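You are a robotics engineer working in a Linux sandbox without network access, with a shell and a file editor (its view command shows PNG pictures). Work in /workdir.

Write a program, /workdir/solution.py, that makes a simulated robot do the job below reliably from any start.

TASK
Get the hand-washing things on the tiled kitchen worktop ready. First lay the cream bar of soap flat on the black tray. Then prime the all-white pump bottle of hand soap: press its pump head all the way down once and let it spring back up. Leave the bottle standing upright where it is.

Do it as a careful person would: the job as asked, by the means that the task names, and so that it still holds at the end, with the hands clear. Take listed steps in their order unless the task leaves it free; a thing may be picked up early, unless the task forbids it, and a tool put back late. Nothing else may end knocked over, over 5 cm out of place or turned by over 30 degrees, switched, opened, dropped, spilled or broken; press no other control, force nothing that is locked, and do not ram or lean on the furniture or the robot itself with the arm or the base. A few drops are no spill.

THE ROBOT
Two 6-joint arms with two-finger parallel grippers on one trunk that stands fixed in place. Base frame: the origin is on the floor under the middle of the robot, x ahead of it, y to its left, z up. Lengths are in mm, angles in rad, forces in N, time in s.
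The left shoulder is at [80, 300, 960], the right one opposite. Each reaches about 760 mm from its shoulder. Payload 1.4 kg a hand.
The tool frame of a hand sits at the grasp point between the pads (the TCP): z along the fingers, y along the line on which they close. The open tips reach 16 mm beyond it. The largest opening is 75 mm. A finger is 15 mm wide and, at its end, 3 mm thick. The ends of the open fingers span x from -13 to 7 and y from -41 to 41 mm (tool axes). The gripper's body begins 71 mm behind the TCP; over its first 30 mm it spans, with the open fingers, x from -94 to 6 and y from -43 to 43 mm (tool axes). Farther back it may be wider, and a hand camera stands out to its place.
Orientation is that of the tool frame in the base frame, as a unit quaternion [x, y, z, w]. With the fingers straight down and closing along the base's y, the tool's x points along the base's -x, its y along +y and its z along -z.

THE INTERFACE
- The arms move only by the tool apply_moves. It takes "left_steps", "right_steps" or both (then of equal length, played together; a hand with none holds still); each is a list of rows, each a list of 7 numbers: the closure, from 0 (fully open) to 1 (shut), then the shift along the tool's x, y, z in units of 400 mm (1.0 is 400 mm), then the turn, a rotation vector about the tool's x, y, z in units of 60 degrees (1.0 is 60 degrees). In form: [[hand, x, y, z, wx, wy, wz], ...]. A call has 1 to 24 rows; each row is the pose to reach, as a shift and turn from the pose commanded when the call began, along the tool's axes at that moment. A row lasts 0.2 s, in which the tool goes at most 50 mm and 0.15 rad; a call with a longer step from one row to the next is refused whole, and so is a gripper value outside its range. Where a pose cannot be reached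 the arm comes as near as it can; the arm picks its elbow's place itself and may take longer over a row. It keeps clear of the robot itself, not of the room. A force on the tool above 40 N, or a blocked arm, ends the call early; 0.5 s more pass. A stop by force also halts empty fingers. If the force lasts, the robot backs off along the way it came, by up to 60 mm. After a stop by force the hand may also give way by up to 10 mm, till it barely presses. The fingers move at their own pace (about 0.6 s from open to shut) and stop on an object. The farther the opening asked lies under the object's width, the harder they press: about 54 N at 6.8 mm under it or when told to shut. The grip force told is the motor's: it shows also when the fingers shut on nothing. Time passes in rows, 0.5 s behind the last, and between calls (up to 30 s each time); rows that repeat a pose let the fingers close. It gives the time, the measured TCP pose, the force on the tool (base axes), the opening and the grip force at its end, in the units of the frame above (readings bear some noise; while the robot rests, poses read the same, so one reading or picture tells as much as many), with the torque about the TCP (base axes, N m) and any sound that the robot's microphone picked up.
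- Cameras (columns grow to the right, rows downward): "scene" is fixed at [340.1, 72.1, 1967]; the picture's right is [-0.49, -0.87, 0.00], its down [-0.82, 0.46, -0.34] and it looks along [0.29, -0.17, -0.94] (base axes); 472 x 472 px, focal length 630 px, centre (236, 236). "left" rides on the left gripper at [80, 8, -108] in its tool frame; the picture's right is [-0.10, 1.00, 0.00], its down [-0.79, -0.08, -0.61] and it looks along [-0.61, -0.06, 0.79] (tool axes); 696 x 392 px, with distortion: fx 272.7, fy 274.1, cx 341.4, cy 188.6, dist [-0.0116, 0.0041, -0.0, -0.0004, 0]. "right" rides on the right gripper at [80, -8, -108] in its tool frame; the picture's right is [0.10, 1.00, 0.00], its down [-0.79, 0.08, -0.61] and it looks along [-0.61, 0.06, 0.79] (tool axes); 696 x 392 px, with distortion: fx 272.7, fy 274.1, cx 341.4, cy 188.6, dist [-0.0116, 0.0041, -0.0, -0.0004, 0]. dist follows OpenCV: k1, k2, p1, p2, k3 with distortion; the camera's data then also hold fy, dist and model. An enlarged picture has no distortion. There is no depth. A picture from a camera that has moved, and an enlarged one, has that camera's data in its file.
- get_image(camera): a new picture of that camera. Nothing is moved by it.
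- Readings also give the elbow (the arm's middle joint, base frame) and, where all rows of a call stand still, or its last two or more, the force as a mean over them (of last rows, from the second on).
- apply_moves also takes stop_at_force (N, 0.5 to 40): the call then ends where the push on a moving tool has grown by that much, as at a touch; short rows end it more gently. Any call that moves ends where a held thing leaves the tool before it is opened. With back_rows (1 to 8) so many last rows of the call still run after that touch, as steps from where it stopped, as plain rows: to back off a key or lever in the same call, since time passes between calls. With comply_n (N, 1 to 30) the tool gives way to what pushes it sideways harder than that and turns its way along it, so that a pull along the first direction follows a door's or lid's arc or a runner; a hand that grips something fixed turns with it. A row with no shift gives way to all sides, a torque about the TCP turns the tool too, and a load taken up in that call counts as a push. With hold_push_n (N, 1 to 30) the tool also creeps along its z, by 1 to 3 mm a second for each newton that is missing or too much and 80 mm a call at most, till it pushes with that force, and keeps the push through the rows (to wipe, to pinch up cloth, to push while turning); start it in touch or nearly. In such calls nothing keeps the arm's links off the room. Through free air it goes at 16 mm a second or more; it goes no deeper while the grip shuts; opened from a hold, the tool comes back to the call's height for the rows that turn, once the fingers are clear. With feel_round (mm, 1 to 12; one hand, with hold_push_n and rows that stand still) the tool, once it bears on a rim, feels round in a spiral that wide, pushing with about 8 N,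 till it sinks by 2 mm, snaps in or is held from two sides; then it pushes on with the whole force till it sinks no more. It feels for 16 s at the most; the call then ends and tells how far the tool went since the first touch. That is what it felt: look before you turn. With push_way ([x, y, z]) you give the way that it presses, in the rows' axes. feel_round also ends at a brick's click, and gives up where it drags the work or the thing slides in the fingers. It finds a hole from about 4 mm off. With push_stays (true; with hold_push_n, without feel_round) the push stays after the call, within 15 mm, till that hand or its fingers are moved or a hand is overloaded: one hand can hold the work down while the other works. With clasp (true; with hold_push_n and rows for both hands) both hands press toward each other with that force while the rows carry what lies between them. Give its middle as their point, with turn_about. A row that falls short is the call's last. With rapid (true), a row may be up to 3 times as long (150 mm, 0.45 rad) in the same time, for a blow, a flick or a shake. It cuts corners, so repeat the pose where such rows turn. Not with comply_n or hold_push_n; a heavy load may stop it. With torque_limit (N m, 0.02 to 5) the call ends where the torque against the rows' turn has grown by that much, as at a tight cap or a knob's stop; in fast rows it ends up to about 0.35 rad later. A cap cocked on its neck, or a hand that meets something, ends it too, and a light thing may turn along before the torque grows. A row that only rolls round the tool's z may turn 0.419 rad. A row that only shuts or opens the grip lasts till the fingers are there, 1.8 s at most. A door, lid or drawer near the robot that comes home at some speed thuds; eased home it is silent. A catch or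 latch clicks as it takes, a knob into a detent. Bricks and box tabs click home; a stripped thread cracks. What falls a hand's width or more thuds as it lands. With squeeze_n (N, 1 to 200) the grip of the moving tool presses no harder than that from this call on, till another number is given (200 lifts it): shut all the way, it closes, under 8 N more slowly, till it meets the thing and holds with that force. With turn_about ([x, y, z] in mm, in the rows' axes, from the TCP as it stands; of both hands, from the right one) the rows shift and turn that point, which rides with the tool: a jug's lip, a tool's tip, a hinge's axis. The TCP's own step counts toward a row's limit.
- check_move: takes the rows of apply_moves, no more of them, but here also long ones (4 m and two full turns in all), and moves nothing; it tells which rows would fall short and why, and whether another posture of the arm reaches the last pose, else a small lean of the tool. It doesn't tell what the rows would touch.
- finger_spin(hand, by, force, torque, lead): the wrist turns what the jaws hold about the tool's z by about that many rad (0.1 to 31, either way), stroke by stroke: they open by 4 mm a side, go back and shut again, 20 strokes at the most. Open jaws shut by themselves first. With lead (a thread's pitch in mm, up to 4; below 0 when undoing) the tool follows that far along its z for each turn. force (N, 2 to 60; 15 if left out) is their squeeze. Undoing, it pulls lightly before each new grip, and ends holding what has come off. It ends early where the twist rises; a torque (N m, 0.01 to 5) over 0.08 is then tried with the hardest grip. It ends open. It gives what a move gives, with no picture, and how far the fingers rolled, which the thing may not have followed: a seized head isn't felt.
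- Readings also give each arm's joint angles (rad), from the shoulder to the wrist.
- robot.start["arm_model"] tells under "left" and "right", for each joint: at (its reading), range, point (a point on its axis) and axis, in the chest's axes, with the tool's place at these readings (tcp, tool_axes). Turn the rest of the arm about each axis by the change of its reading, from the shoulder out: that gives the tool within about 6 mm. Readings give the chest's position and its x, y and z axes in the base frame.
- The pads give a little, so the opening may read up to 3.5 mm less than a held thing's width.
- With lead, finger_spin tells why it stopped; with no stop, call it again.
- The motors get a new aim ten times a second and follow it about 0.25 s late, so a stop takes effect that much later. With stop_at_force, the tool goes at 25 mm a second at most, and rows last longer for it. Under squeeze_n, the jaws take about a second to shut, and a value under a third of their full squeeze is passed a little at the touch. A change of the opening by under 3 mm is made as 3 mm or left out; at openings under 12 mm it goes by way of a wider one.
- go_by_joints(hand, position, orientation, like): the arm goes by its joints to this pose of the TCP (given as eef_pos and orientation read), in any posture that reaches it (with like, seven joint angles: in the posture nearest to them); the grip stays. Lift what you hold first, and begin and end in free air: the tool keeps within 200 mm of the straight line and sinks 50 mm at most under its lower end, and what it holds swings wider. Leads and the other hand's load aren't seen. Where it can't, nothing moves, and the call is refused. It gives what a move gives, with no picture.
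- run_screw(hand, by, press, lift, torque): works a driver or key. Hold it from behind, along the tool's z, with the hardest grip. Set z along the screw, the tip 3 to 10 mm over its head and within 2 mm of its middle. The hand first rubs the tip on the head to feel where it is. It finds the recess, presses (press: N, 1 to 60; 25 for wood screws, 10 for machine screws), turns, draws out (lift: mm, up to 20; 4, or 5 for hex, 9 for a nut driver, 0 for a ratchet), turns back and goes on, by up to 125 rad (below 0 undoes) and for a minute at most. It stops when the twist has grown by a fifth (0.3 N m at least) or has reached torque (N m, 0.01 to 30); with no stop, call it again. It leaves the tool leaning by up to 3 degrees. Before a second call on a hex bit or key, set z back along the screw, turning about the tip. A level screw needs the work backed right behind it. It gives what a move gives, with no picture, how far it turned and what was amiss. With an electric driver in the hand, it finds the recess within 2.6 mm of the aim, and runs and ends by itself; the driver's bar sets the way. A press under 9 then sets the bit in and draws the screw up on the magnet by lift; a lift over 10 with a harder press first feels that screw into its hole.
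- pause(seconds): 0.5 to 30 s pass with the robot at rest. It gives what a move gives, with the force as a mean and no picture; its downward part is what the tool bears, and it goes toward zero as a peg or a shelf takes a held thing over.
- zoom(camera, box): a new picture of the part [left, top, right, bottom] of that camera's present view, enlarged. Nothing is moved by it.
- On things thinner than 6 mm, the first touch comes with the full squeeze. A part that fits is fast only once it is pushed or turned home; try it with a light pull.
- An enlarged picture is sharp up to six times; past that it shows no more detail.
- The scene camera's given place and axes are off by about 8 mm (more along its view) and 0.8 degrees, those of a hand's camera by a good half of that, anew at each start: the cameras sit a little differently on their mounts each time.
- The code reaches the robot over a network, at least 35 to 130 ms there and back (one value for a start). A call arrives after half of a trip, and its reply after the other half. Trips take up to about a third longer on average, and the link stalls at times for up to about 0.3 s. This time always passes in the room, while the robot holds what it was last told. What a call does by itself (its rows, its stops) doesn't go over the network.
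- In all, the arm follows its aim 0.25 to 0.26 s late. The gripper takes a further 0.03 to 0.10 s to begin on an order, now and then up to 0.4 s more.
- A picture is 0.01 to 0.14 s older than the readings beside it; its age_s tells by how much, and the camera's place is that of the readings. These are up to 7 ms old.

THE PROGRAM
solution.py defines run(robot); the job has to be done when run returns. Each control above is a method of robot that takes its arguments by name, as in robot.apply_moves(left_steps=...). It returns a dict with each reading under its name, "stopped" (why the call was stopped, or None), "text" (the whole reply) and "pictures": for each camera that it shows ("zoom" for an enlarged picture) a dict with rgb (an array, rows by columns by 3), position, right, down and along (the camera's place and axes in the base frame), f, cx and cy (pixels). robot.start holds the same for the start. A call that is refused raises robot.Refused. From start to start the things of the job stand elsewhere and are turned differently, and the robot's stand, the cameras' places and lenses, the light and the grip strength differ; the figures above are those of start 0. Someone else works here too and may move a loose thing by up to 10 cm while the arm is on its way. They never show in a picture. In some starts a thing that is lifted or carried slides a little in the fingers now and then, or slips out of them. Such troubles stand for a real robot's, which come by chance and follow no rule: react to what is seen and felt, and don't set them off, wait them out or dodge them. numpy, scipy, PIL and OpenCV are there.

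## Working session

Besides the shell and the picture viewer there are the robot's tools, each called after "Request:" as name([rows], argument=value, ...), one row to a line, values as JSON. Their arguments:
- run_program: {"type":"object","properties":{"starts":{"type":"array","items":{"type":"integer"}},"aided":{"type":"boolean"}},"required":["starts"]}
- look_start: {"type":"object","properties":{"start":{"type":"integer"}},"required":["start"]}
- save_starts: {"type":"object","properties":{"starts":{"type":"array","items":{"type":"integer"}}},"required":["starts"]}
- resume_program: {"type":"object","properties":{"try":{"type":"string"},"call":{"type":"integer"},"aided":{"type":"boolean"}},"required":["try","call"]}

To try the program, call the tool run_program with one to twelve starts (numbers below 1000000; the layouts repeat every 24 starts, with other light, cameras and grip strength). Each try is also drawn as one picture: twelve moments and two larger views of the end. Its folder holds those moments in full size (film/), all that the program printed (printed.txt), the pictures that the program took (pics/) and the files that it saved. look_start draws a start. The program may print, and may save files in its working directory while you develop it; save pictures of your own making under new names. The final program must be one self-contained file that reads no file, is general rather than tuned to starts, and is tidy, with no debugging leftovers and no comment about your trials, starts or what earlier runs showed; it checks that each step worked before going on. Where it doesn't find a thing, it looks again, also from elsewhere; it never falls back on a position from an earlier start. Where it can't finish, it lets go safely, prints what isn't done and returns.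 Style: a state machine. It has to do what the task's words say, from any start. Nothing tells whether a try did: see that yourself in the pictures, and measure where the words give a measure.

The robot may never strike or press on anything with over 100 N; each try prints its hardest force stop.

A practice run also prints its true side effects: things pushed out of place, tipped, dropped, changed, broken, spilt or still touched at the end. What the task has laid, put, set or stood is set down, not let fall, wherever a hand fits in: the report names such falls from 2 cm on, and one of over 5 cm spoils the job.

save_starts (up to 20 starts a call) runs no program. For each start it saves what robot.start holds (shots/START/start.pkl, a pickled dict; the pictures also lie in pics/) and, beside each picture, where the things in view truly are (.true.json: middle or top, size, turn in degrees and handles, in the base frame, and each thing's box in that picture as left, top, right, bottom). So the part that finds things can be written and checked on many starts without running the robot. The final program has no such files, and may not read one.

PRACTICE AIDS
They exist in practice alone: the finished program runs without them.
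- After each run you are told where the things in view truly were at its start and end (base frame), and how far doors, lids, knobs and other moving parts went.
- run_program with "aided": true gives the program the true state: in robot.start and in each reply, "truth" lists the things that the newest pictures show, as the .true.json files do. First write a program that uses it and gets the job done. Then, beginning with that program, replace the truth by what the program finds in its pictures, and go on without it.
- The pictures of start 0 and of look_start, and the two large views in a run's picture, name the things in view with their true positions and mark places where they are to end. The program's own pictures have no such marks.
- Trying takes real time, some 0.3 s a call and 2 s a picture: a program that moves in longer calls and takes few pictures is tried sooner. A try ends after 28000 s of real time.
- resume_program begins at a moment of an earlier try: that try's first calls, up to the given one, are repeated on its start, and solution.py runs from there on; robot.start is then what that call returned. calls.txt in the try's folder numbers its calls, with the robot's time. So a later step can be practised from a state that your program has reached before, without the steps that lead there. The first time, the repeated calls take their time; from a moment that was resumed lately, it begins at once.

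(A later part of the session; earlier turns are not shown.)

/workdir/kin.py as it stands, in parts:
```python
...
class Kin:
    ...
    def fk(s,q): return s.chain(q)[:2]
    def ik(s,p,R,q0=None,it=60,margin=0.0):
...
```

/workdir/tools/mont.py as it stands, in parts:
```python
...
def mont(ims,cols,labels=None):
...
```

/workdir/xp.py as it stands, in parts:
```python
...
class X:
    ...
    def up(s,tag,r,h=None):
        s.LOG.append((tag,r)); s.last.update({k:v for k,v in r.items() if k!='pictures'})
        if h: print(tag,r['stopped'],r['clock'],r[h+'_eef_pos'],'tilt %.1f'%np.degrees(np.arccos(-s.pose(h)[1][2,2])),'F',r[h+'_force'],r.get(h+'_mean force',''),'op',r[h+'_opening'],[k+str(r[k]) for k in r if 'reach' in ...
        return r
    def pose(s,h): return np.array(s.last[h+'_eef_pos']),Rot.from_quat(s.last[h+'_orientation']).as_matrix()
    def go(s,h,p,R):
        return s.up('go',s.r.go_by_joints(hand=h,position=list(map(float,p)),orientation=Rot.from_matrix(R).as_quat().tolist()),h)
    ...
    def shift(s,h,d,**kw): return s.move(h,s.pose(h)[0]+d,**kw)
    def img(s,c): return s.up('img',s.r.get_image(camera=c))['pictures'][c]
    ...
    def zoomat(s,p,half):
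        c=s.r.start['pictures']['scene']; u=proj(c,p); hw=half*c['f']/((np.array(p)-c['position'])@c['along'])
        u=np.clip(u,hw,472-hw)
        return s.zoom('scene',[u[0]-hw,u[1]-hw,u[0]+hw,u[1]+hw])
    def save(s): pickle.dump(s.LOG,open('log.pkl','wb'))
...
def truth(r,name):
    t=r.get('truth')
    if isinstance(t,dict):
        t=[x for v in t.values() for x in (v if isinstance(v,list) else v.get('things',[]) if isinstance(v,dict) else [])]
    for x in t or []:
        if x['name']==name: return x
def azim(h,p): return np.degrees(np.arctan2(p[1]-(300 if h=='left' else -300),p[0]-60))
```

View /workdir/view/b.png

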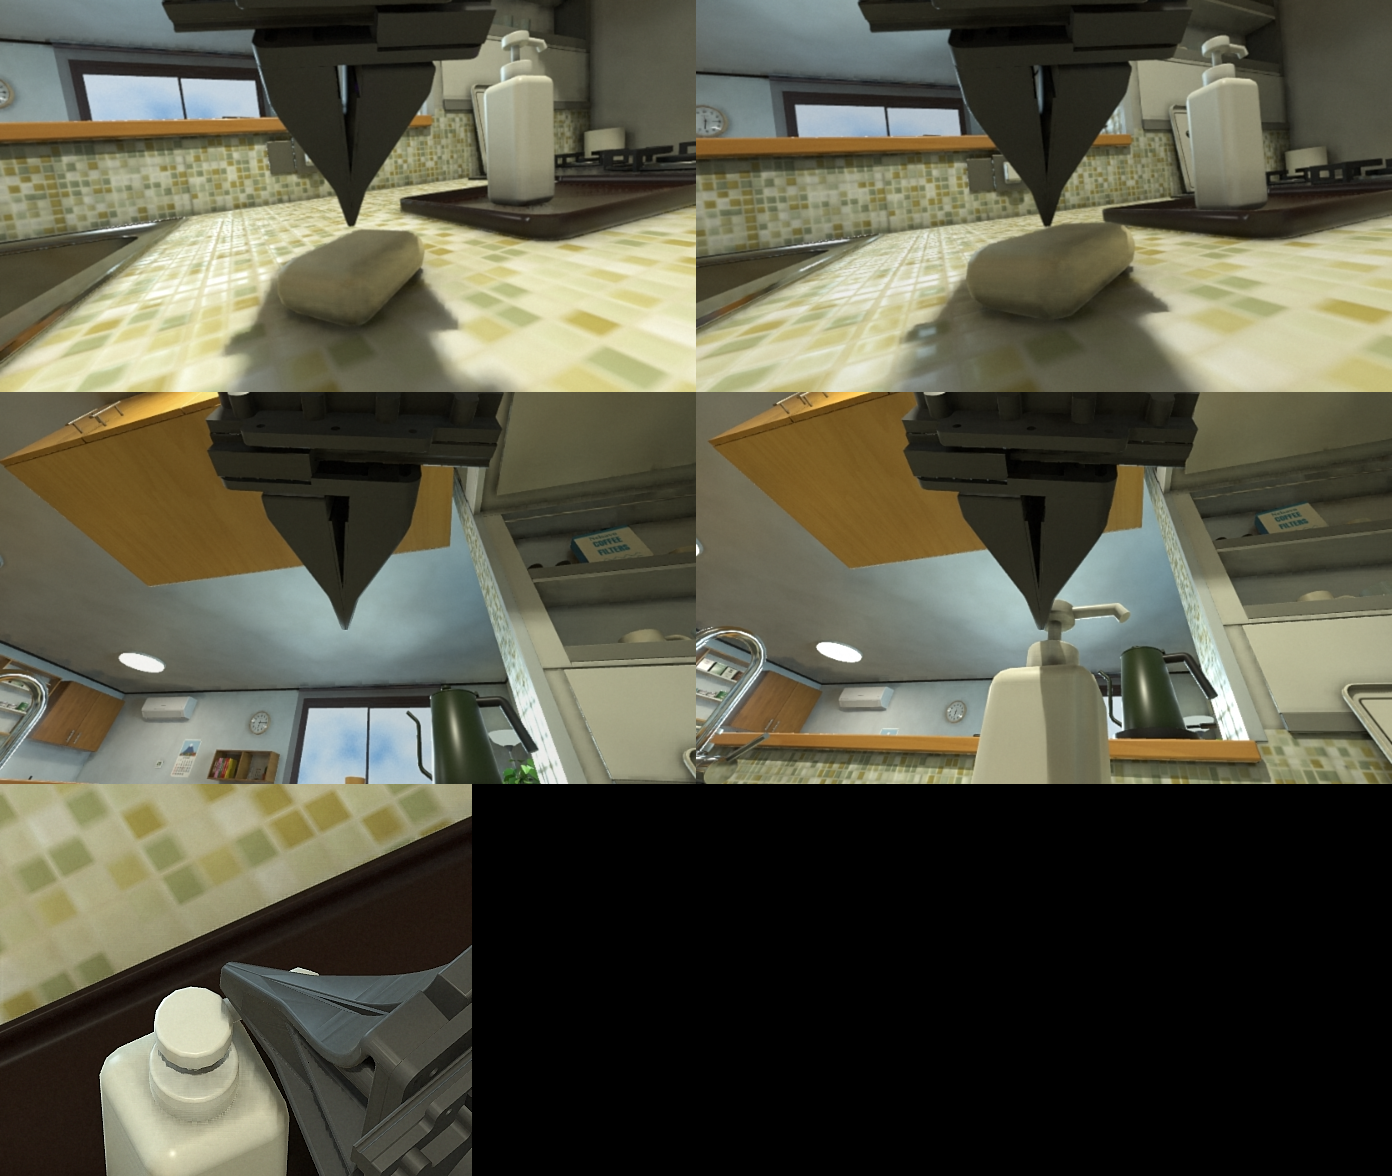

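```bash
cd /workdir; cat > reg.py <<'E'
import numpy as np,cv2
from scipy.spatial.transform import Rotation as Rot
from scipy.optimize import least_squares
TOP=880.
class Cam:
    def __init__(s,pic):
        s.rgb=pic['rgb']; s.p=np.array(pic['position'],float)
        s.R=Rot.from_matrix(np.c_[pic['right'],pic['down'],pic['along']]).as_matrix()
        s.f=np.array([pic['f'],pic.get('fy',pic['f'])]); s.c=np.array([pic['cx'],pic['cy']])-0.5
        s.k=np.array(pic.get('dist',[0]*5),float)
    def moved(s,p,R):
        import copy
        c=copy.copy(s); c.p=p; c.R=R; return c
    def project(s,P):
        d=(np.asarray(P,float)-s.p)@s.R; z=np.maximum(d[...,2:],1.); n=d[...,:2]/z
        r2=np.minimum((n**2).sum(-1,keepdims=True),4)
        return n*(1+s.k[0]*r2+s.k[1]*r2*r2)*s.f+s.c
    def ray(s,uv):
        m=(np.asarray(uv,float)-s.c)/s.f; n=m
        for _ in range(4):
            r2=(n**2).sum(-1,keepdims=True); n=m/(1+s.k[0]*r2+s.k[1]*r2*r2)
        return np.concatenate([n,np.ones_like(n[...,:1])],-1)@s.R.T
    def onplane(s,uv,z):
        d=s.ray(uv); return s.p+d*((z-s.p[2])/d[...,2:])
X0,X1,Y0,Y1=480,1100,-480,420
def grid(z,res=1.):
    x,y=np.meshgrid(np.arange(X0,X1,res),np.arange(Y0,Y1,res),indexing='ij')
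    return np.stack([x,y,np.full_like(x,z)],-1)
def warp(cam,P,img=None):
    uv=cam.project(P).astype(np.float32); h,w=cam.rgb.shape[:2]
    ok=(uv[...,0]>0)&(uv[...,0]<w-1)&(uv[...,1]>0)&(uv[...,1]<h-1)
    return cv2.remap(cam.rgb if img is None else img,uv[...,0],uv[...,1],cv2.INTER_LINEAR),ok
def ortho(cams,z=TOP):
    P=grid(z); out=np.zeros(P.shape[:2]+(3,),np.uint8)
    for c in sorted(cams,key=lambda c:c.f[0]):
        im,ok=warp(c,P); out[ok]=im[ok]
    return out
def feat(im,s0=1.5,s1=9):
    L=np.log(im.astype(np.float32)+20); f=L[...,2]-0.5*(L[...,0]+L[...,1])
    return cv2.GaussianBlur(f,(0,0),s0)-cv2.GaussianBlur(f,(0,0),s1)
E
python3 - <<'E'
import sys,pickle; sys.path[:0]=['/workdir','/workdir/tools']
from reg import *; from mont import *
L=pickle.load(open('/workdir/runs/006_start0/log.pkl','rb'))
Z=[Cam(r['pictures']['zoom']) for t,r in L if t=='zoom'][:4]+[Cam(L[0][1]['pictures']['scene'])]
O=ortho(Z)
H=[Cam(r['pictures']['left']) for t,r in L if t=='img' and 'left' in r['pictures']]
ims=[O]+[warp(H[k],grid(TOP))[0] for k in (0,6)]
ims=[i[:400,350:800][::-1,::-1] for i in ims]
F=[np.repeat(np.clip(128+600*feat(i),0,255).astype(np.uint8)[...,None],3,2) for i in ims]
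save('/workdir/view/a.png',mont(ims+F,3))
E
```

```text
(no output)
```

View /workdir/view/a.png

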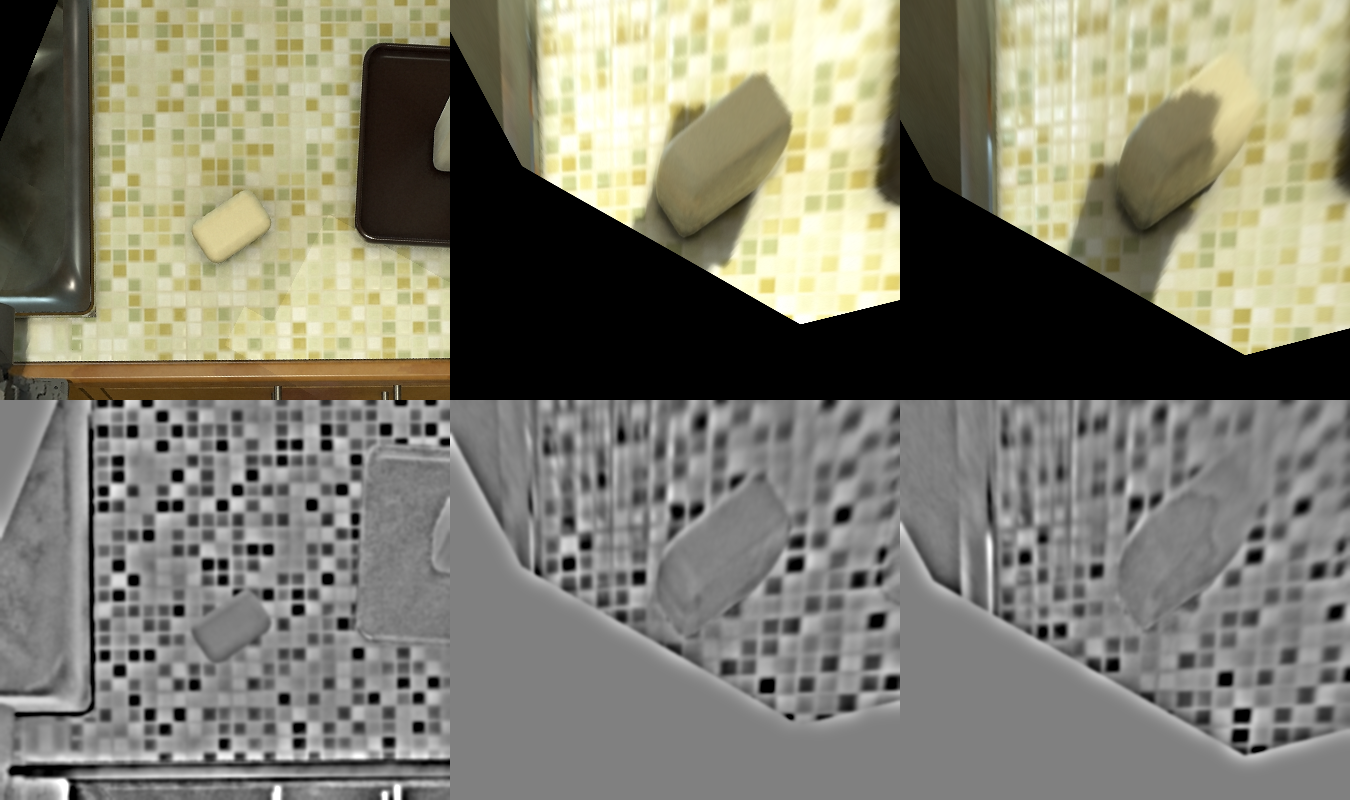

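```bash
cd /workdir; cat >> reg.py <<'E'
RES=1.5
def chroma(rgb):
    L=np.log(rgb.astype(np.float32)+12); return L[...,2]-0.5*(L[...,0]+L[...,1])
def bandpass(f,ok):
    w=ok.astype(np.float32); g=lambda s: cv2.GaussianBlur(f*w,(0,0),s/RES)/np.maximum(cv2.GaussianBlur(w,(0,0),s/RES),1e-3)
    return (g(1.5)-g(10))*w
class TileMap:
    def __init__(s,cams):
        s.P=grid(TOP,RES); f=np.zeros(s.P.shape[:2],np.float32); ok=np.zeros(f.shape,bool)
        for c in sorted(cams,key=lambda c:c.f[0]):
            im,k=warp(c,s.P,chroma(c.rgb)); f[k]=bandpass(im,k)[k]; ok|=k
        s.f=f; s.ok=ok
    def matches(s,cam,ch,search,reach=330,half=15,every=11):
        d=s.P-cam.p; near=(np.hypot(d[...,0],d[...,1])<min(reach,5.5*(cam.p[2]-TOP)))&(d@cam.R[:,2]>20)
        im,ok=warp(cam,s.P,ch); ok&=near; f=bandpass(im,ok)
        full=cv2.blur(ok.astype(np.float32),(2*half+1,)*2,borderType=cv2.BORDER_CONSTANT)>0.9
        n=int(search/RES); ref=np.pad(s.f,n); A=[];B=[]
        for i,j in np.argwhere(full[::every,::every])*every:
            t=f[i-half:i+half+1,j-half:j+half+1]
            if t.shape!=(2*half+1,)*2 or t.std()<0.008: continue
            m=cv2.matchTemplate(ref[i-half:i+half+1+2*n,j-half:j+half+1+2*n],t,cv2.TM_CCOEFF_NORMED)
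            a,b=np.unravel_index(m.argmax(),m.shape)
            if m[a,b]<0.55 or not(0<a<2*n and 0<b<2*n): continue
            pk=lambda l,c,r: 0.5*(l-r)/min(l-2*c+r,-1e-6)
            A.append(s.P[i,j]); B.append(s.P[i,j]+RES*np.array([a-n+pk(*m[a-1:a+2,b]),b-n+pk(*m[a,b-1:b+2]),0]))
        return np.array(A).reshape(-1,3),np.array(B).reshape(-1,3)
    def fit(s,cam,prior,A,B,tol,rng):
        """pose that carries the rays through A onto B"""
        rays=(A-cam.p)@cam.R
        def land(p,R):
            d=rays@R.T; return p+d*((TOP-p[2])/np.minimum(d[:,2:],-1e-3))
        n=rays[:,:2]/rays[:,2:]; best=None
        for _ in range(250):
            k=rng.choice(len(A),3,replace=False)
            try: cnt,rv,tv=cv2.solveP3P(B[k]-cam.p,n[k].copy(),np.eye(3),None,cv2.SOLVEPNP_AP3P)
            except cv2.error: continue
            for r,t in zip(rv,tv):
                R=cv2.Rodrigues(r)[0].T; p=cam.p-R@t.ravel()
                if not np.linalg.norm(p-prior.p)<70 or np.trace(R.T@prior.R)<1+2*np.cos(np.radians(13)): continue
                inl=np.linalg.norm(land(p,R)-B,axis=1)<tol
                if best is None or inl.sum()>best[0].sum(): best=inl,p,R
        if best is None or best[0].sum()<6: return None,0
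        inl,p,R=best
        def res(v): return (land(p+v[:3],Rot.from_rotvec(v[3:]/150).as_matrix()@R)-B)[inl,:2].ravel()
        v=least_squares(res,np.zeros(6),loss='soft_l1',f_scale=tol/4).x
        return cam.moved(p+v[:3],Rot.from_rotvec(v[3:]/150).as_matrix()@R),int(inl.sum())
    def locate(s,cam):
        ch=chroma(cam.rgb); rng=np.random.default_rng(0); best=(None,0,0)
        for dp,dz in((0,0),(4,0),(-4,0),(0,-15),(0,15),(4,-15),(-4,15),(8,0),(-8,0)):
            c=cam.moved(cam.p+[0,0,dz],cam.R@Rot.from_rotvec([np.radians(dp),0,0]).as_matrix())
            for search,tol in((50,5),(14,3),(6,1.5)):
                A,B=s.matches(c,ch,search)
                c,n=s.fit(c,cam,A,B,tol,rng) if len(A)>=6 else (None,0)
                if c is None: break
            if n>best[1]: best=(c,n,len(A))
            if n>=25 and n>0.6*len(A): break
        return best
E
cat > tools/regtest.py <<'E'
import sys,pickle,time; sys.path[:0]=['/workdir','/workdir/tools']
from reg import *; from kin import *
np.set_printoptions(precision=1,suppress=True,linewidth=200)
def analyse(run,show=True):
    L=pickle.load(open(f'/workdir/runs/{run}/log.pkl','rb')); out=[]
    M=TileMap([Cam(r['pictures']['zoom']) for t,r in L if t=='zoom'][:4]+[Cam(L[0][1]['pictures']['scene'])])
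    last={}
    for t,r in L:
        last.update(r)
        for h in('left','right'):
            if t=='img' and h in r['pictures']:
                cam=Cam(r['pictures'][h]); t0=time.time(); c,n,m=M.locate(cam)
                p=np.array(last[h+'_eef_pos']); R=Rot.from_quat(last[h+'_orientation']).as_matrix(); q=np.array(last[h+'_joint angles'])[J]
                if c is None:
                    if show: print(h,p,'fail',round(time.time()-t0,1))
                    continue
                D=c.R@cam.R.T; pt=c.p+D@(p-cam.p)
                out.append((h,q,p,R,pt,D@R,n))
                if show: print(h[0],p,'tilt %.0f'%np.degrees(np.arccos(-R[2,2])),n,m,'%.1fs'%(time.time()-t0),'dTCP',pt-p,'drot(tool)',np.degrees(R.T@Rot.from_matrix(D).as_rotvec()),'dcam',c.p-cam.p)
    return L[0][1],out
if __name__=='__main__':
    for r in sys.argv[1:]: print(r); analyse(r)
E
python3 tools/regtest.py 006_start0 | head -12
```

```text
006_start0
l [639.3  75.5 958.9] tilt 47 196 207 0.3s dTCP [  2.8   6.4 -18.2] drot(tool) [-2.1  3.4  0.6] dcam [  2.7   3.  -10.2]
l [650.7  77.8 936.7] tilt 49 156 174 0.3s dTCP [  3.9   7.3 -17.8] drot(tool) [-2.1  3.3  0.6] dcam [  3.4   4.  -10. ]
l [663.4  75.7 927.3] tilt 54 56 61 0.4s dTCP [  5.4   7.3 -15.5] drot(tool) [-2.   3.   0.6] dcam [ 4.3  4.6 -8.3]
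l [645.1  82.6 927.3] tilt 54 59 65 0.5s dTCP [  5.6   7.3 -15.3] drot(tool) [-2.   3.   0.6] dcam [ 4.5  4.5 -8.1]
l [624.9  89.7 927.2] tilt 54 70 75 0.5s dTCP [  5.8   7.6 -15.2] drot(tool) [-2.   3.   0.6] dcam [ 4.9  4.8 -8.1]
l [607.3  97.4 926.8] tilt 53 66 79 0.4s dTCP [  5.8   7.1 -14.7] drot(tool) [-2.1  2.9  0.5] dcam [ 4.7  3.9 -7.6]
l [600.8 100.1 970.1] tilt 49 180 197 0.3s dTCP [  4.9   7.2 -17. ] drot(tool) [-2.2  3.1  0.5] dcam [ 4.3  3.7 -9.6]
right [ 588.1 -186.1 1102.8] fail 0.3
right [ 716.9 -155.8 1104.2] fail 0.3
right [ 725.4 -153.9 1076.1] fail 0.3
right [ 726.  -154.5 1075. ] fail 0.3
```

```bash
cd /workdir; cat > solution.py <<'E'
import sys
sys.path.insert(0,'/workdir')
from xp import *
def run(robot):
    x=X(robot); rng=np.random.default_rng(1)
    pump=np.array(truth(robot.start,'hand soap pump')['handles'][0])
    for p in ([600,130],[600,-130],[800,130],[800,-130]): x.zoomat(p+[880],170)
    for h,sg in(('left',1),('right',-1)):
        x.shift(h,[0,0,100]); x.img(h); x.shift(h,[0,0,0],cl=1); x.img(h)
        n=0
        while n<14:
            p=np.array([rng.uniform(470,660),sg*rng.uniform(-30,280),rng.uniform(960,1090)])
            R=pose(azim(h,p)+rng.uniform(-35,35),rng.uniform(15,58),rng.uniform(-35,35))
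            if np.hypot(*(p-pump)[:2])<150 or x.K[h].ik(p,R,margin=0.12)[1]>0: continue
            try: x.go(h,p,R)
            except robot.Refused: continue
            x.img(h); n+=1
        az=azim(h,pump); u=np.array([np.cos(np.radians(az)),np.sin(np.radians(az)),0])
        if h=='right':
            for t,d,z in((50,170,0),(60,130,0),(70,100,0),(80,70,10),(88,60,20)):
                try: x.go(h,pump-u*d+[0,0,z],pose(az,t)); x.img(h); x.zoomat(pump,80)
                except robot.Refused: pass
        x.go(h,[400,sg*300,1000],pose(0,30))
    x.save()
E
```

```text
(no output)
```

Request:
run_program(starts=[22,17,0], aided=true)

```text
start 22: the program ran to its end; ended at 47 s after 85 calls; force stops 0; side effects: none; picture: runs/007_start22/film.png
truly, at the start (base frame, mm): bar of soap middle [688.0, 101.0, 892.0], turned -12.0 degrees; tea tray top [794.0, -136.0, 885.0], turned -77.0 degrees; hand soap pump middle [804.0, -177.0, 1050.0], slid to -0.0 (shut 0.0, open 13.0); left burner knob middle [507.0, -480.0, 780.0], turned to 0.0 degrees (shut 0.0, open 150.0); rear burner knob middle [507.0, -480.0, 700.0], turned to 0.0 degrees (shut 0.0, open 150.0); chopstick drawer middle [702.0, -111.0, 767.0], slid to 0.0 (shut 0.0, open 400.0); right sink cupboard door middle [523.0, 398.0, 505.0], turned to 0.0 degrees (shut 0.0, open 100.0); lacquer tray middle [794.0, -136.0, 889.0], turned -77.0 degrees; hand soap bottle middle [806.0, -185.0, 957.0], turned -166.0 degrees
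truly, at the end (base frame, mm): bar of soap middle [688.0, 101.0, 892.0], turned -12.0 degrees; tea tray top [794.0, -136.0, 885.0], turned -77.0 degrees; hand soap pump middle [804.0, -177.0, 1050.0], slid to -0.0 (shut 0.0, open 13.0); left burner knob middle [507.0, -480.0, 780.0], turned to 0.0 degrees (shut 0.0, open 150.0); rear burner knob middle [507.0, -480.0, 700.0], turned to 0.0 degrees (shut 0.0, open 150.0); chopstick drawer middle [702.0, -111.0, 767.0], slid to 0.0 (shut 0.0, open 400.0); hand soap bottle middle [806.0, -185.0, 957.0], turned -166.0 degrees; lacquer tray middle [794.0, -136.0, 889.0], turned -77.0 degrees
truly, parts that move: hand soap pump slides from 0 (shut) to 13 (open) mm: -0 at the start, -0 to -0 on the way, -0 at the end; left burner knob turns from 0 (shut) to 150 (open) degrees: 0 at the start, 0 to 0 on the way, 0 at the end; rear burner knob turns from 0 (shut) to 150 (open) degrees: 0 at the start, 0 to 0 on the way, 0 at the end; chopstick drawer slides from 0 (shut) to 400 (open) mm: 0 at the start, 0 to 0 on the way, 0 at the end; right sink cupboard door turns from 0 (shut) to 100 (open) degrees: 0 at the start, 0 to 0 on the way, 0 at the end
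5, 0.6, -1.0]  op 0.0 []
go None 10.1 [505.2, -10.6, 1060.8] tilt 51.6 F [0.4, -0.2, -1.4]  op 0.0 []
go None 11.0 [520.0, -27.8, 1053.1] tilt 51.9 F [3.2, -4.8, 4.3]  op 0.0 []
go None 12.2 [627.6, 250.0, 1049.0] tilt 48.4 F [-8.6, -0.2, -4.6]  op 0.0 []
go None 13.7 [490.8, 165.3, 1006.2] tilt 42.6 F [7.3, -2.2, 2.2]  op 0.0 []
go None 15.0 [491.0, 34.6, 1000.6] tilt 28.7 F [-7.4, 6.0, -3.8]  op 0.0 []
go None 16.2 [567.6, 215.0, 995.2] tilt 37.2 F [9.3, -1.0, 2.8]  op 0.0 []
go None 17.4 [504.1, 89.0, 992.4] tilt 31.9 F [-6.4, 4.0, -3.5]  op 0.0 []
go None 18.6 [587.8, 185.6, 1032.3] tilt 32.6 F [-6.7, 1.1, -2.9]  op 0.0 []
go None 20.1 [510.2, 276.7, 1055.1] tilt 42.0 F [4.8, 0.2, 2.9]  op 0.0 []
go None 21.2 [401.6, 299.2, 999.4] tilt 30.0 F [5.2, -0.7, 2.1]  op 0.0 []
move None 22.6 [396.8, -297.7, 979.8] tilt 0.5 F [-2.8, 0.3, -3.7]  op 75.0 []
move None 24.1 [398.0, -298.0, 982.0] tilt 0.1 F [2.8, 0.4, -0.2] [2.41, 0.16, -0.38] op 0.0 []
go None 25.4 [543.7, -125.5, 959.2] tilt 56.4 F [0.1, -0.9, -0.4]  op 0.0 []
go None 26.6 [538.4, -205.2, 965.6] tilt 31.5 F [-5.5, -1.2, -2.0]  op 0.0 []
go None 27.7 [493.8, -36.1, 1030.2] tilt 48.6 F [1.7, 1.3, -0.1]  op 0.0 []
go None 29.0 [632.9, -196.7, 1041.2] tilt 49.0 F [-13.0, -2.9, -5.4]  op 0.0 []
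go None 30.3 [485.8, -269.0, 1029.8] tilt 37.5 F [0.0, 1.0, 0.9]  op 0.0 []
go None 31.4 [497.4, -125.6, 979.9] tilt 27.2 F [-8.8, -3.1, -4.2]  op 0.0 []
go None 32.6 [477.5, -25.2, 989.8] tilt 34.4 F [-0.3, -0.8, 1.6]  op 0.0 []
go None 34.0 [649.2, -218.7, 1049.1] tilt 55.3 F [-11.5, -1.4, -4.3]  op 0.0 []
go None 35.1 [492.2, -77.5, 967.5] tilt 25.9 F [7.2, 4.0, 2.5]  op 0.0 []
go None 36.2 [524.8, -1.4, 1058.7] tilt 41.4 F [-9.3, -5.1, -6.1]  op 0.0 []
go None 37.2 [513.8, -99.6, 1013.2] tilt 27.9 F [10.1, 3.1, 4.3]  op 0.0 []
go None 38.2 [497.5, -92.5, 1000.3] tilt 32.0 F [7.3, 3.2, 3.0]  op 0.0 []
go None 39.5 [591.4, -162.7, 971.2] tilt 49.5 F [1.9, -0.4, 2.3]  op 0.0 []
go None 40.5 [522.6, -139.9, 1023.9] tilt 32.2 F [-3.5, -0.9, -4.1]  op 0.0 []
go None 41.5 [636.5, -210.1, 1060.7] tilt 50.3 F [-11.7, -2.0, -5.6]  op 0.0 []
go None 42.5 [675.6, -205.1, 1064.2] tilt 60.2 F [-4.9, -1.3, -0.9]  op 0.0 []
go None 43.5 [707.2, -201.0, 1060.8] tilt 70.2 F [5.7, 0.8, 3.6]  op 0.0 []
go None 44.5 [734.7, -196.9, 1077.0] tilt 80.6 F [3.1, 0.9, 3.5]  op 0.0 []
go None 45.5 [745.8, -195.9, 1086.9] tilt 88.5 F [7.8, 1.2, 2.8]  op 0.0 []
go None 47.0 [399.8, -299.8, 998.1] tilt 29.3 F [5.4, 0.3, 2.6]  op 0.0 []

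start 17: the program ran to its end; ended at 50 s after 85 calls; force stops 0; side effects: none; picture: runs/007_start17/film.png
truly, at the start (base frame, mm): bar of soap middle [576.0, 88.0, 892.0], turned 91.0 degrees; tea tray top [783.0, -122.0, 885.0], turned -117.0 degrees; hand soap pump middle [764.0, -159.0, 1050.0], slid to -0.0 (shut 0.0, open 13.0); left burner knob middle [507.0, -480.0, 780.0], turned to -0.0 degrees (shut 0.0, open 150.0); rear burner knob middle [507.0, -480.0, 700.0], turned to -0.0 degrees (shut 0.0, open 150.0); chopstick drawer middle [702.0, -111.0, 767.0], slid to 0.0 (shut 0.0, open 400.0); hand soap bottle middle [760.0, -166.0, 957.0], turned 153.0 degrees; right sink cupboard door middle [523.0, 398.0, 505.0], turned to 0.0 degrees (shut 0.0, open 100.0); lacquer tray middle [783.0, -122.0, 889.0], turned -117.0 degrees
truly, at the end (base frame, mm): bar of soap middle [576.0, 88.0, 892.0], turned 91.0 degrees; tea tray top [783.0, -122.0, 885.0], turned -117.0 degrees; hand soap pump middle [764.0, -159.0, 1050.0], slid to -0.0 (shut 0.0, open 13.0); left burner knob middle [507.0, -480.0, 780.0], turned to -0.0 degrees (shut 0.0, open 150.0); rear burner knob middle [507.0, -480.0, 700.0], turned to -0.0 degrees (shut 0.0, open 150.0); hand soap bottle middle [760.0, -166.0, 957.0], turned 153.0 degrees; chopstick drawer middle [702.0, -111.0, 767.0], slid to 0.0 (shut 0.0, open 400.0); lacquer tray middle [783.0, -122.0, 889.0], turned -117.0 degrees
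truly, parts that move: hand soap pump slides from 0 (shut) to 13 (open) mm: -0 at the start, -0 to -0 on the way, -0 at the end; left burner knob turns from 0 (shut) to 150 (open) degrees: -0 at the start, -0 to -0 on the way, -0 at the end; rear burner knob turns from 0 (shut) to 150 (open) degrees: -0 at the start, -0 to -0 on the way, -0 at the end; chopstick drawer slides from 0 (shut) to 400 (open) mm: 0 at the start, 0 to 0 on the way, 0 at the end; right sink cupboard door turns from 0 (shut) to 100 (open) degrees: 0 at the start, 0 to 0 on the way, 0 at the end
 F [-9.9, 2.2, -6.1]  op 0.0 []
go None 10.7 [505.5, -10.9, 1059.0] tilt 51.2 F [0.5, -0.9, -1.7]  op 0.0 []
go None 11.7 [520.7, -27.9, 1055.2] tilt 52.3 F [3.6, -4.1, 4.3]  op 0.0 []
go None 13.0 [628.1, 249.4, 1051.0] tilt 48.6 F [-10.4, -0.6, -4.6]  op 0.0 []
go None 14.6 [491.5, 166.5, 1006.0] tilt 42.3 F [6.2, -2.5, 2.8]  op 0.0 []
go None 16.0 [490.8, 34.7, 1000.6] tilt 28.9 F [-8.1, 5.1, -5.1]  op 0.0 []
go None 17.3 [567.5, 215.7, 993.8] tilt 36.9 F [10.6, -1.2, 3.3]  op 0.0 []
go None 18.5 [503.6, 88.9, 992.2] tilt 32.0 F [-8.1, 3.9, -4.6]  op 0.0 []
go None 20.0 [588.7, 185.8, 1026.6] tilt 32.0 F [-10.5, 3.0, -5.1]  op 0.0 []
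go None 21.5 [509.8, 276.7, 1058.1] tilt 42.2 F [7.9, -0.3, 3.9]  op 0.0 []
go None 22.7 [402.0, 298.0, 999.2] tilt 29.9 F [5.4, -0.8, 2.5]  op 0.0 []
move None 24.1 [396.3, -302.9, 980.3] tilt 0.7 F [-0.8, -0.6, -2.5]  op 75.0 []
move None 25.4 [396.1, -302.3, 980.9] tilt 0.7 F [0.8, 0.0, 0.7] [0.21, -0.23, -1.26] op 0.0 []
go None 26.8 [543.6, -125.3, 958.9] tilt 56.4 F [6.6, 1.4, 1.5]  op 0.0 []
go None 28.1 [537.4, -204.3, 965.0] tilt 31.4 F [-9.4, -2.5, -4.1]  op 0.0 []
go None 29.3 [494.8, -35.3, 1031.4] tilt 48.7 F [2.6, 1.4, 0.4]  op 0.0 []
go None 30.6 [488.6, -269.6, 1029.1] tilt 38.0 F [6.5, -0.1, 2.7]  op 0.0 []
go None 31.8 [498.4, -126.0, 979.4] tilt 27.4 F [-9.0, -2.3, -4.4]  op 0.0 []
go None 33.1 [478.1, -25.1, 989.3] tilt 34.7 F [1.9, 2.2, 2.6]  op 0.0 []
go None 34.3 [490.3, -80.2, 974.4] tilt 26.6 F [-6.5, -3.1, -2.9]  op 0.0 []
go None 35.5 [524.8, -2.1, 1060.1] tilt 41.4 F [-3.4, -2.0, -2.2]  op 0.0 []
go None 36.5 [514.8, -97.9, 1015.4] tilt 28.2 F [11.9, 4.5, 4.3]  op 0.0 []
go None 37.6 [497.5, -91.7, 999.9] tilt 32.3 F [9.2, 3.2, 3.6]  op 0.0 []
go None 38.9 [590.2, -161.9, 971.1] tilt 49.1 F [-3.6, -0.2, 1.6]  op 0.0 []
go None 40.1 [523.5, -139.8, 1022.2] tilt 32.1 F [-0.7, 0.3, -4.4]  op 0.0 []
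go None 41.4 [481.4, 18.3, 980.8] tilt 56.6 F [2.3, 4.7, 1.5]  op 0.0 []
go None 42.7 [506.1, -46.0, 1026.1] tilt 35.8 F [-11.4, -5.7, -6.7]  op 0.0 []
go None 43.9 [594.3, -199.7, 1050.3] tilt 49.1 F [10.2, 0.9, 4.7]  op 0.0 []
go None 45.0 [631.4, -192.4, 1063.7] tilt 60.5 F [-4.4, -1.8, -0.5]  op 0.0 []
go None 46.1 [660.8, -186.7, 1065.8] tilt 70.4 F [0.0, 0.4, 2.6]  op 0.0 []
go None 47.2 [690.1, -180.0, 1075.8] tilt 80.7 F [0.3, 0.0, 2.6]  op 0.0 []
go None 48.3 [700.1, -179.6, 1086.2] tilt 88.5 F [2.4, 0.8, 3.0]  op 0.0 []
go None 49.7 [402.4, -299.7, 1003.1] tilt 30.5 F [1.7, 0.6, 1.1]  op 0.0 []

start 0: the program ran to its end; ended at 47 s after 85 calls; force stops 0; side effects: none; picture: runs/007_start0/film.png
truly, at the start (base frame, mm): bar of soap middle [654.0, 75.0, 892.0], turned -56.0 degrees; tea tray top [729.0, -204.0, 885.0], turned 86.0 degrees; hand soap pump middle [732.0, -162.0, 1050.0], slid to -0.0 (shut 0.0, open 13.0); left burner knob middle [507.0, -430.0, 780.0], turned to -0.0 degrees (shut 0.0, open 150.0); rear burner knob middle [507.0, -430.0, 700.0], turned to 0.0 degrees (shut 0.0, open 150.0); lacquer tray middle [729.0, -204.0, 889.0], turned 86.0 degrees; hand soap bottle middle [732.0, -154.0, 957.0], turned -3.0 degrees; chopstick drawer middle [702.0, -61.0, 767.0], slid to 0.0 (shut 0.0, open 400.0); right sink cupboard door middle [523.0, 448.0, 505.0], turned to 0.0 degrees (shut 0.0, open 100.0); fish grill drawer middle [602.0, -655.0, 704.0], slid to 0.0 (shut 0.0, open 320.0)
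truly, at the end (base frame, mm): bar of soap middle [654.0, 75.0, 892.0], turned -56.0 degrees; tea tray top [729.0, -204.0, 885.0], turned 86.0 degrees; hand soap pump middle [732.0, -162.0, 1050.0], slid to -0.0 (shut 0.0, open 13.0); left burner knob middle [507.0, -430.0, 780.0], turned to -0.0 degrees (shut 0.0, open 150.0); rear burner knob middle [507.0, -430.0, 700.0], turned to 0.0 degrees (shut 0.0, open 150.0); lacquer tray middle [729.0, -204.0, 889.0], turned 86.0 degrees; hand soap bottle middle [732.0, -154.0, 957.0], turned -3.0 degrees
truly, parts that move: hand soap pump slides from 0 (shut) to 13 (open) mm: -0 at the start, -0 to -0 on the way, -0 at the end; left burner knob turns from 0 (shut) to 150 (open) degrees: -0 at the start, -0 to -0 on the way, -0 at the end; rear burner knob turns from 0 (shut) to 150 (open) degrees: 0 at the start, 0 to 0 on the way, 0 at the end; chopstick drawer slides from 0 (shut) to 400 (open) mm: 0 at the start, 0 to 0 on the way, 0 at the end; right sink cupboard door turns from 0 (shut) to 100 (open) degrees: 0 at the start, 0 to 0 on the way, 0 at the end; fish grill drawer slides from 0 (shut) to 320 (open) mm: 0 at the start, 0 to 0 on the way, 0 at the end
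.7 F [3.7, -1.5, 2.3]  op 0.0 []
go None 10.0 [504.6, -9.5, 1067.0] tilt 52.0 F [7.3, -7.2, 5.3]  op 0.0 []
go None 11.0 [519.2, -27.1, 1047.6] tilt 51.0 F [-7.3, 5.7, -3.9]  op 0.0 []
go None 12.3 [627.3, 250.0, 1049.1] tilt 48.4 F [-12.8, -0.3, -6.3]  op 0.0 []
go None 13.7 [490.7, 165.7, 1006.4] tilt 42.7 F [8.5, -2.9, 2.9]  op 0.0 []
go None 15.1 [492.2, 35.6, 1001.2] tilt 28.9 F [-10.4, 5.0, -4.3]  op 0.0 []
go None 16.2 [567.8, 215.7, 995.2] tilt 37.3 F [8.0, -0.2, 2.8]  op 0.0 []
go None 17.4 [504.6, 88.4, 992.8] tilt 32.1 F [-3.0, 1.0, -0.8]  op 0.0 []
go None 18.6 [589.6, 185.1, 1038.3] tilt 33.6 F [-11.1, 1.9, -4.1]  op 0.0 []
go None 20.1 [506.1, 277.2, 1053.1] tilt 40.7 F [8.0, -1.3, 4.5]  op 0.0 []
go None 21.2 [401.4, 298.9, 999.9] tilt 30.0 F [6.4, -0.6, 4.0]  op 0.0 []
move None 22.6 [398.3, -303.2, 984.1] tilt 0.6 F [0.3, 0.0, -3.0]  op 74.9 []
move None 23.8 [398.2, -303.0, 985.4] tilt 0.5 F [-1.0, 1.2, -1.1] [0.31, 0.22, -1.36] op 0.0 []
go None 25.1 [543.6, -124.5, 959.5] tilt 56.4 F [8.0, 2.3, 1.3]  op 0.0 []
go None 26.3 [537.0, -207.1, 964.6] tilt 31.0 F [-8.4, -1.8, -3.7]  op 0.0 []
go None 27.4 [493.7, -34.9, 1030.1] tilt 48.6 F [5.8, 3.9, 2.3]  op 0.0 []
go None 28.6 [488.8, -268.0, 1030.0] tilt 38.3 F [6.8, 0.5, 2.2]  op 0.0 []
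go None 29.7 [497.0, -127.3, 981.5] tilt 27.1 F [-9.0, -3.2, -4.6]  op 0.0 []
go None 30.9 [476.9, -24.9, 989.1] tilt 34.6 F [-3.4, -1.2, -1.4]  op 0.0 []
go None 32.0 [490.4, -80.5, 974.4] tilt 26.6 F [-0.3, 0.7, 0.2]  op 0.0 []
go None 33.1 [525.5, -1.7, 1060.6] tilt 41.4 F [8.5, 5.8, 4.7]  op 0.0 []
go None 34.1 [513.8, -98.8, 1010.9] tilt 27.7 F [6.9, 1.9, 1.4]  op 0.0 []
go None 35.2 [496.6, -92.4, 996.6] tilt 31.8 F [4.6, 0.5, 0.5]  op 0.0 []
go None 36.4 [521.0, -140.7, 1033.2] tilt 33.3 F [-11.2, -3.7, -6.2]  op 0.0 []
go None 37.6 [480.3, 15.0, 974.9] tilt 55.9 F [0.4, 0.4, -1.9]  op 0.0 []
go None 38.9 [508.7, -45.9, 1029.9] tilt 36.4 F [6.2, 4.1, 4.9]  op 0.0 []
go None 40.0 [509.7, -211.5, 989.4] tilt 36.4 F [4.9, 1.3, 0.4]  op 0.0 []
go None 41.1 [562.2, -191.7, 1057.5] tilt 49.8 F [-7.0, -2.5, -4.3]  op 0.0 []
go None 42.1 [603.3, -182.9, 1063.6] tilt 60.2 F [-6.3, -0.4, -1.0]  op 0.0 []
go None 43.1 [632.6, -176.4, 1062.5] tilt 70.1 F [-3.4, -0.7, 0.6]  op 0.0 []
go None 44.1 [662.3, -169.4, 1074.9] tilt 80.4 F [2.8, 0.9, 3.0]  op 0.0 []
go None 45.2 [672.2, -167.4, 1084.2] tilt 88.2 F [-1.8, -0.7, 3.3]  op 0.0 []
go None 46.5 [402.3, -300.1, 1000.3] tilt 30.2 F [-2.5, 1.0, -1.8]  op 0.0 []
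```

```bash
cd /workdir; sed -i "s/        if h: print(tag/        if h: say(tag/" xp.py; cat >> xp.py <<'E'
def say(*a):
    with open('trace.txt','a') as f: print(*a,file=f)
E
cat > tools/fitjoint.py <<'E'
import sys,pickle; sys.path[:0]=['/workdir','/workdir/tools']
from regtest import *
np.set_printoptions(precision=2)
for run in sys.argv[1:]:
    start,out=analyse(run,show=False)
    pickle.dump((start,out),open(f'/workdir/runs/{run}/reg.pkl','wb'))
    for h in('left','right'):
        K=Kin(start,h); D=[o for o in out if o[0]==h and o[6]>=20]
        def res(v):
            r=[]
            for _,q,p,R,pt,Rt,n in D:
                p0,R0=K.fk(q); p1,R1=K.fk(q+np.radians(v[:6]))
                pm=p+p1-p0+R1@v[6:9]+v[12:15]; Rm=R1@R0.T@R@Rot.from_rotvec(np.radians(v[9:12])).as_matrix()
                r.append(np.r_[pt-pm,3*np.degrees(Rot.from_matrix(Rt@Rm.T).as_rotvec())])
            return np.r_[np.ravel(r),v[:6]/5,v[6:9]/4,v[9:12]/.5,v[12:15]/10]
        s=least_squares(res,np.zeros(15),loss='soft_l1'); r=res(s.x)[:-15].reshape(-1,6)
        print(run,h,len(D),'off',s.x[:6],'mount',s.x[6:12],'scene',s.x[12:],'\n    rms',r.std(0),'raw mean',np.mean([o[4]-o[2] for o in D],0),'sd',np.std([o[4]-o[2] for o in D],0))
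E
python3 tools/fitjoint.py 007_start22 007_start17 007_start0; python3 tools/regtest.py 007_start0
```

```text
007_start22 left 15 off [-0.38  0.53 -0.91  0.12  0.96 -0.2 ] mount [-0.66 -6.54 -7.7   0.16  0.06  0.05] scene [-14.28 -22.56 -13.23] 
    rms [3.72 3.07 3.22 2.63 1.54 2.36] raw mean [-13.91 -22.67  -6.95] sd [5.55 3.62 3.12]
007_start22 right 16 off [-0.3   1.52 -1.22  2.85 -2.31 -4.81] mount [  4.01   5.96 -10.35  -0.27   0.14  -0.07] scene [  0.16 -19.75  -1.26] 
    rms [1.78 2.14 1.43 0.73 0.39 0.95] raw mean [-14.15 -20.33  -4.36] sd [3.25 4.48 5.92]
007_start17 left 14 off [ 0.3   3.36 -2.7   1.49  0.49  0.8 ] mount [  3.24   1.11 -25.38   0.21  -0.21  -0.02] scene [15.96 11.52 -2.76] 
    rms [2.07 2.45 5.29 0.88 6.35 1.11] raw mean [ 8.33 12.2   4.86] sd [ 7.13  5.18 10.23]
007_start17 right 16 off [-1.5   1.42 -1.43 -0.45 -1.31 -0.82] mount [ 1.86  3.72 -7.05 -0.31 -0.29 -0.04] scene [ 2.27 11.74 -0.3 ] 
    rms [0.8  0.92 1.18 0.61 0.61 0.74] raw mean [6.69 5.91 1.99] sd [1.52 2.63 2.  ]
007_start0 left 15 off [-0.14  0.72 -2.47  4.3   2.36 -0.38] mount [-6.46 -2.64 -1.41  0.19  0.49  0.03] scene [  6.72   1.32 -22.85] 
    rms [2.82 1.83 6.83 1.07 3.49 0.73] raw mean [  3.78   8.44 -17.18] sd [4.19 2.69 7.52]
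007_start0 right 16 off [ 0.95 -1.33  1.27 -5.59 -0.34  2.61] mount [-1.85 -2.17 -3.96 -0.07  0.1   0.05] scene [-13.4    5.11  -4.84] 
    rms [1.23 1.1  2.59 0.68 0.79 0.71] raw mean [-3.6  17.96 12.39] sd [5.73 3.24 6.66]
007_start0
l [396.  299.7 988.2] tilt 1 18 27 1.8s dTCP [ 2.2  2.6 -9.2] drot(tool) [-2.5  3.3 -0. ] dcam [ 8.6 -2.3 -4.6]
l [396.4 299.7 990.5] tilt 0 43 50 0.3s dTCP [  6.1   6.3 -14.1] drot(tool) [-1.2  3.6  0.9] dcam [13.1  5.  -9.2]
l [566.3 266.1 982.5] tilt 29 56 56 0.3s dTCP [  1.   11.  -14.5] drot(tool) [-2.9  1.2  0.8] dcam [  4.3   7.9 -11.4]
l [ 534.3  215.9 1001.4] tilt 21 140 155 0.4s dTCP [  2.4   7.7 -16.4] drot(tool) [-2.3  2.7  0.1] dcam [  5.3   3.3 -10.8]
l [ 508.    48.1 1052.9] tilt 35 107 111 0.3s dTCP [  2.    6.9 -19.3] drot(tool) [0.1 4.  0.1] dcam [  1.    2.5 -11.1]
l [ 478.6  133.9 1016. ] tilt 42 81 92 0.3s dTCP [  1.5   4.1 -18.8] drot(tool) [ 0.3  3.8 -0.5] dcam [ -0.    0.9 -10.7]
l [ 498.3  221.2 1050.8] tilt 24 120 139 0.4s dTCP [  3.5   7.1 -15.8] drot(tool) [-2.   3.   0.9] dcam [  6.7   3.1 -10. ]
l [ 504.6   -9.5 1067. ] tilt 52 36 41 0.2s dTCP [  4.7   9.9 -20.6] drot(tool) [-3.2  0.6  1.4] dcam [  4.    5.9 -18.8]
l [ 519.2  -27.1 1047.6] tilt 51 66 74 0.3s dTCP [  8.8  11.5 -17.5] drot(tool) [-3.1  1.6  1.5] dcam [  8.4   8.5 -12.7]
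l [ 627.3  250.  1049.1] tilt 48 37 37 0.3s dTCP [  5.1   7.6 -18.2] drot(tool) [-2.5  2.6 -0.8] dcam [  5.1   3.4 -10.9]
l [ 490.7  165.7 1006.4] tilt 43 111 141 0.3s dTCP [  7.3  11.2 -15.2] drot(tool) [-3.   2.3  0.9] dcam [ 8.4  7.  -9.3]
l [ 492.2   35.6 1001.2] tilt 29 150 171 0.3s dTCP [  3.1   9.6 -16.5] drot(tool) [-1.8  3.8  0. ] dcam [ 2.8  4.2 -8.6]
l [567.8 215.7 995.2] tilt 37 72 72 0.3s dTCP [  3.4  12.  -15.5] drot(tool) [-3.3  1.   0.7] dcam [  6.2   8.3 -11.8]
l [504.6  88.4 992.8] tilt 32 147 178 0.3s dTCP [  4.4  10.3 -14.2] drot(tool) [-1.9  3.3  1.1] dcam [ 5.5  4.9 -7.8]
l [ 589.6  185.1 1038.3] tilt 34 136 142 0.3s dTCP [ -8.1   9.1 -40.1] drot(tool) [ 2.1  6.6 -0.5] dcam [ -3.9   3.  -26.2]
l [ 506.1  277.2 1053.1] tilt 41 37 38 0.3s dTCP [11.4  2.4 -0.9] drot(tool) [-2.2  0.4  0.2] dcam [11.1 -1.3  0.5]
r [ 398.3 -303.2  984.1] tilt 1 76 81 0.3s dTCP [ 7.7 12.8 -0.6] drot(tool) [-0.7 -5.1  1.9] dcam [-1.9 14.3 -8.2]
r [ 398.2 -303.   985.4] tilt 0 75 86 0.3s dTCP [ 7.3 12.  -1.5] drot(tool) [-0.8 -5.4  1.7] dcam [-2.7 13.  -9.4]
r [ 543.6 -124.5  959.5] tilt 56 90 94 0.7s dTCP [-9.8 15.9 21.9] drot(tool) [-0.  -5.7  2.3] dcam [-9.1 16.8  8. ]
r [ 537.  -207.1  964.6] tilt 31 156 163 0.4s dTCP [-1.7 16.  11.6] drot(tool) [-1.3 -5.7  2.2] dcam [-6.5 15.9 -1.2]
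r [ 493.7  -34.9 1030.1] tilt 49 23 26 1.2s dTCP [-11.4  20.9  16.2] drot(tool) [-2.4 -5.3  2.3] dcam [-12.   21.2   3.4]
r [ 488.8 -268.  1030. ] tilt 38 81 81 0.3s dTCP [ 1.1 13.5 13.5] drot(tool) [ 0.2 -5.3  0.7] dcam [-2.2 14.8  1.6]
r [ 497.  -127.3  981.5] tilt 27 93 98 0.3s dTCP [-2.9 22.  10.6] drot(tool) [ 2.5 -4.9  1.1] dcam [-9.1 19.6 -0.4]
r [476.9 -24.9 989.1] tilt 35 138 163 0.3s dTCP [-6.2 17.4 11.7] drot(tool) [-3.5 -4.5  1.6] dcam [-9.7 16.1  0.6]
r [490.4 -80.5 974.4] tilt 27 104 117 0.3s dTCP [-3.6 22.2  9.6] drot(tool) [ 1.1 -5.4  1.6] dcam [-9.5 20.  -2.1]
r [ 525.5   -1.7 1060.6] tilt 41 37 37 0.4s dTCP [-7.4 20.9 26.1] drot(tool) [ 2.7 -5.7  1.1] dcam [-10.2  18.2  12. ]
r [ 513.8  -98.8 1010.9] tilt 28 97 102 0.3s dTCP [-3.6 20.  10.4] drot(tool) [ 4.  -3.1  0.8] dcam [-10.8  17.6   2.3]
r [496.6 -92.4 996.6] tilt 32 88 88 0.3s dTCP [-3.8 19.6 13.1] drot(tool) [ 3.7 -3.5  0.5] dcam [-9.8 17.4  4.1]
r [ 521.  -140.7 1033.2] tilt 33 77 77 0.3s dTCP [-4.4 17.9 10.2] drot(tool) [-1.7 -5.7  1.8] dcam [-8.4 17.1 -2.7]
r [480.3  15.  974.9] tilt 56 58 65 0.4s dTCP [-14.1  20.5  17. ] drot(tool) [-0.7 -5.1  4.4] dcam [-13.7  19.2   3.9]
r [ 508.7  -45.9 1029.9] tilt 36 81 86 0.3s dTCP [-5.5 20.4 15.9] drot(tool) [-0.9 -5.9  1.8] dcam [-9.2 19.9  2.5]
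r [ 509.7 -211.5  989.4] tilt 36 81 83 0.3s dTCP [ 0.6 15.5 12.4] drot(tool) [ 2.4 -4.4  0.2] dcam [-3.9 15.4  2.1]
right [ 562.2 -191.7 1057.5] fail 0.4
right [ 603.3 -182.9 1063.6] fail 0.3
right [ 632.6 -176.4 1062.5] fail 0.3
right [ 662.3 -169.4 1074.9] fail 0.3
right [ 672.2 -167.4 1084.2] fail 0.3
```

```bash
cd /workdir; python3 - <<'E'
import sys,pickle; sys.path[:0]=['/workdir','/workdir/tools']
from reg import *; from mont import *
L=pickle.load(open('/workdir/runs/007_start0/log.pkl','rb'))
H=[Cam(r['pictures']['right']) for t,r in L if t=='img' and 'right' in r['pictures']][-5:]
Z=[Cam(r['pictures']['zoom']) for t,r in L if t=='zoom'][-5:]
ims=[]
for c in H+Z[-1:]:
    im=c.rgb.copy()
    for z in(885,1005,1029,1057):
        u=c.project([732,-154,z]); cv2.circle(im,tuple(int(v) for v in u),3,(255,0,0),-1)
    ims.append(im[::-1,::-1] if c in H else im[:392])
save('/workdir/view/a.png',mont(ims,2))
E
```

```text
(no output)
```

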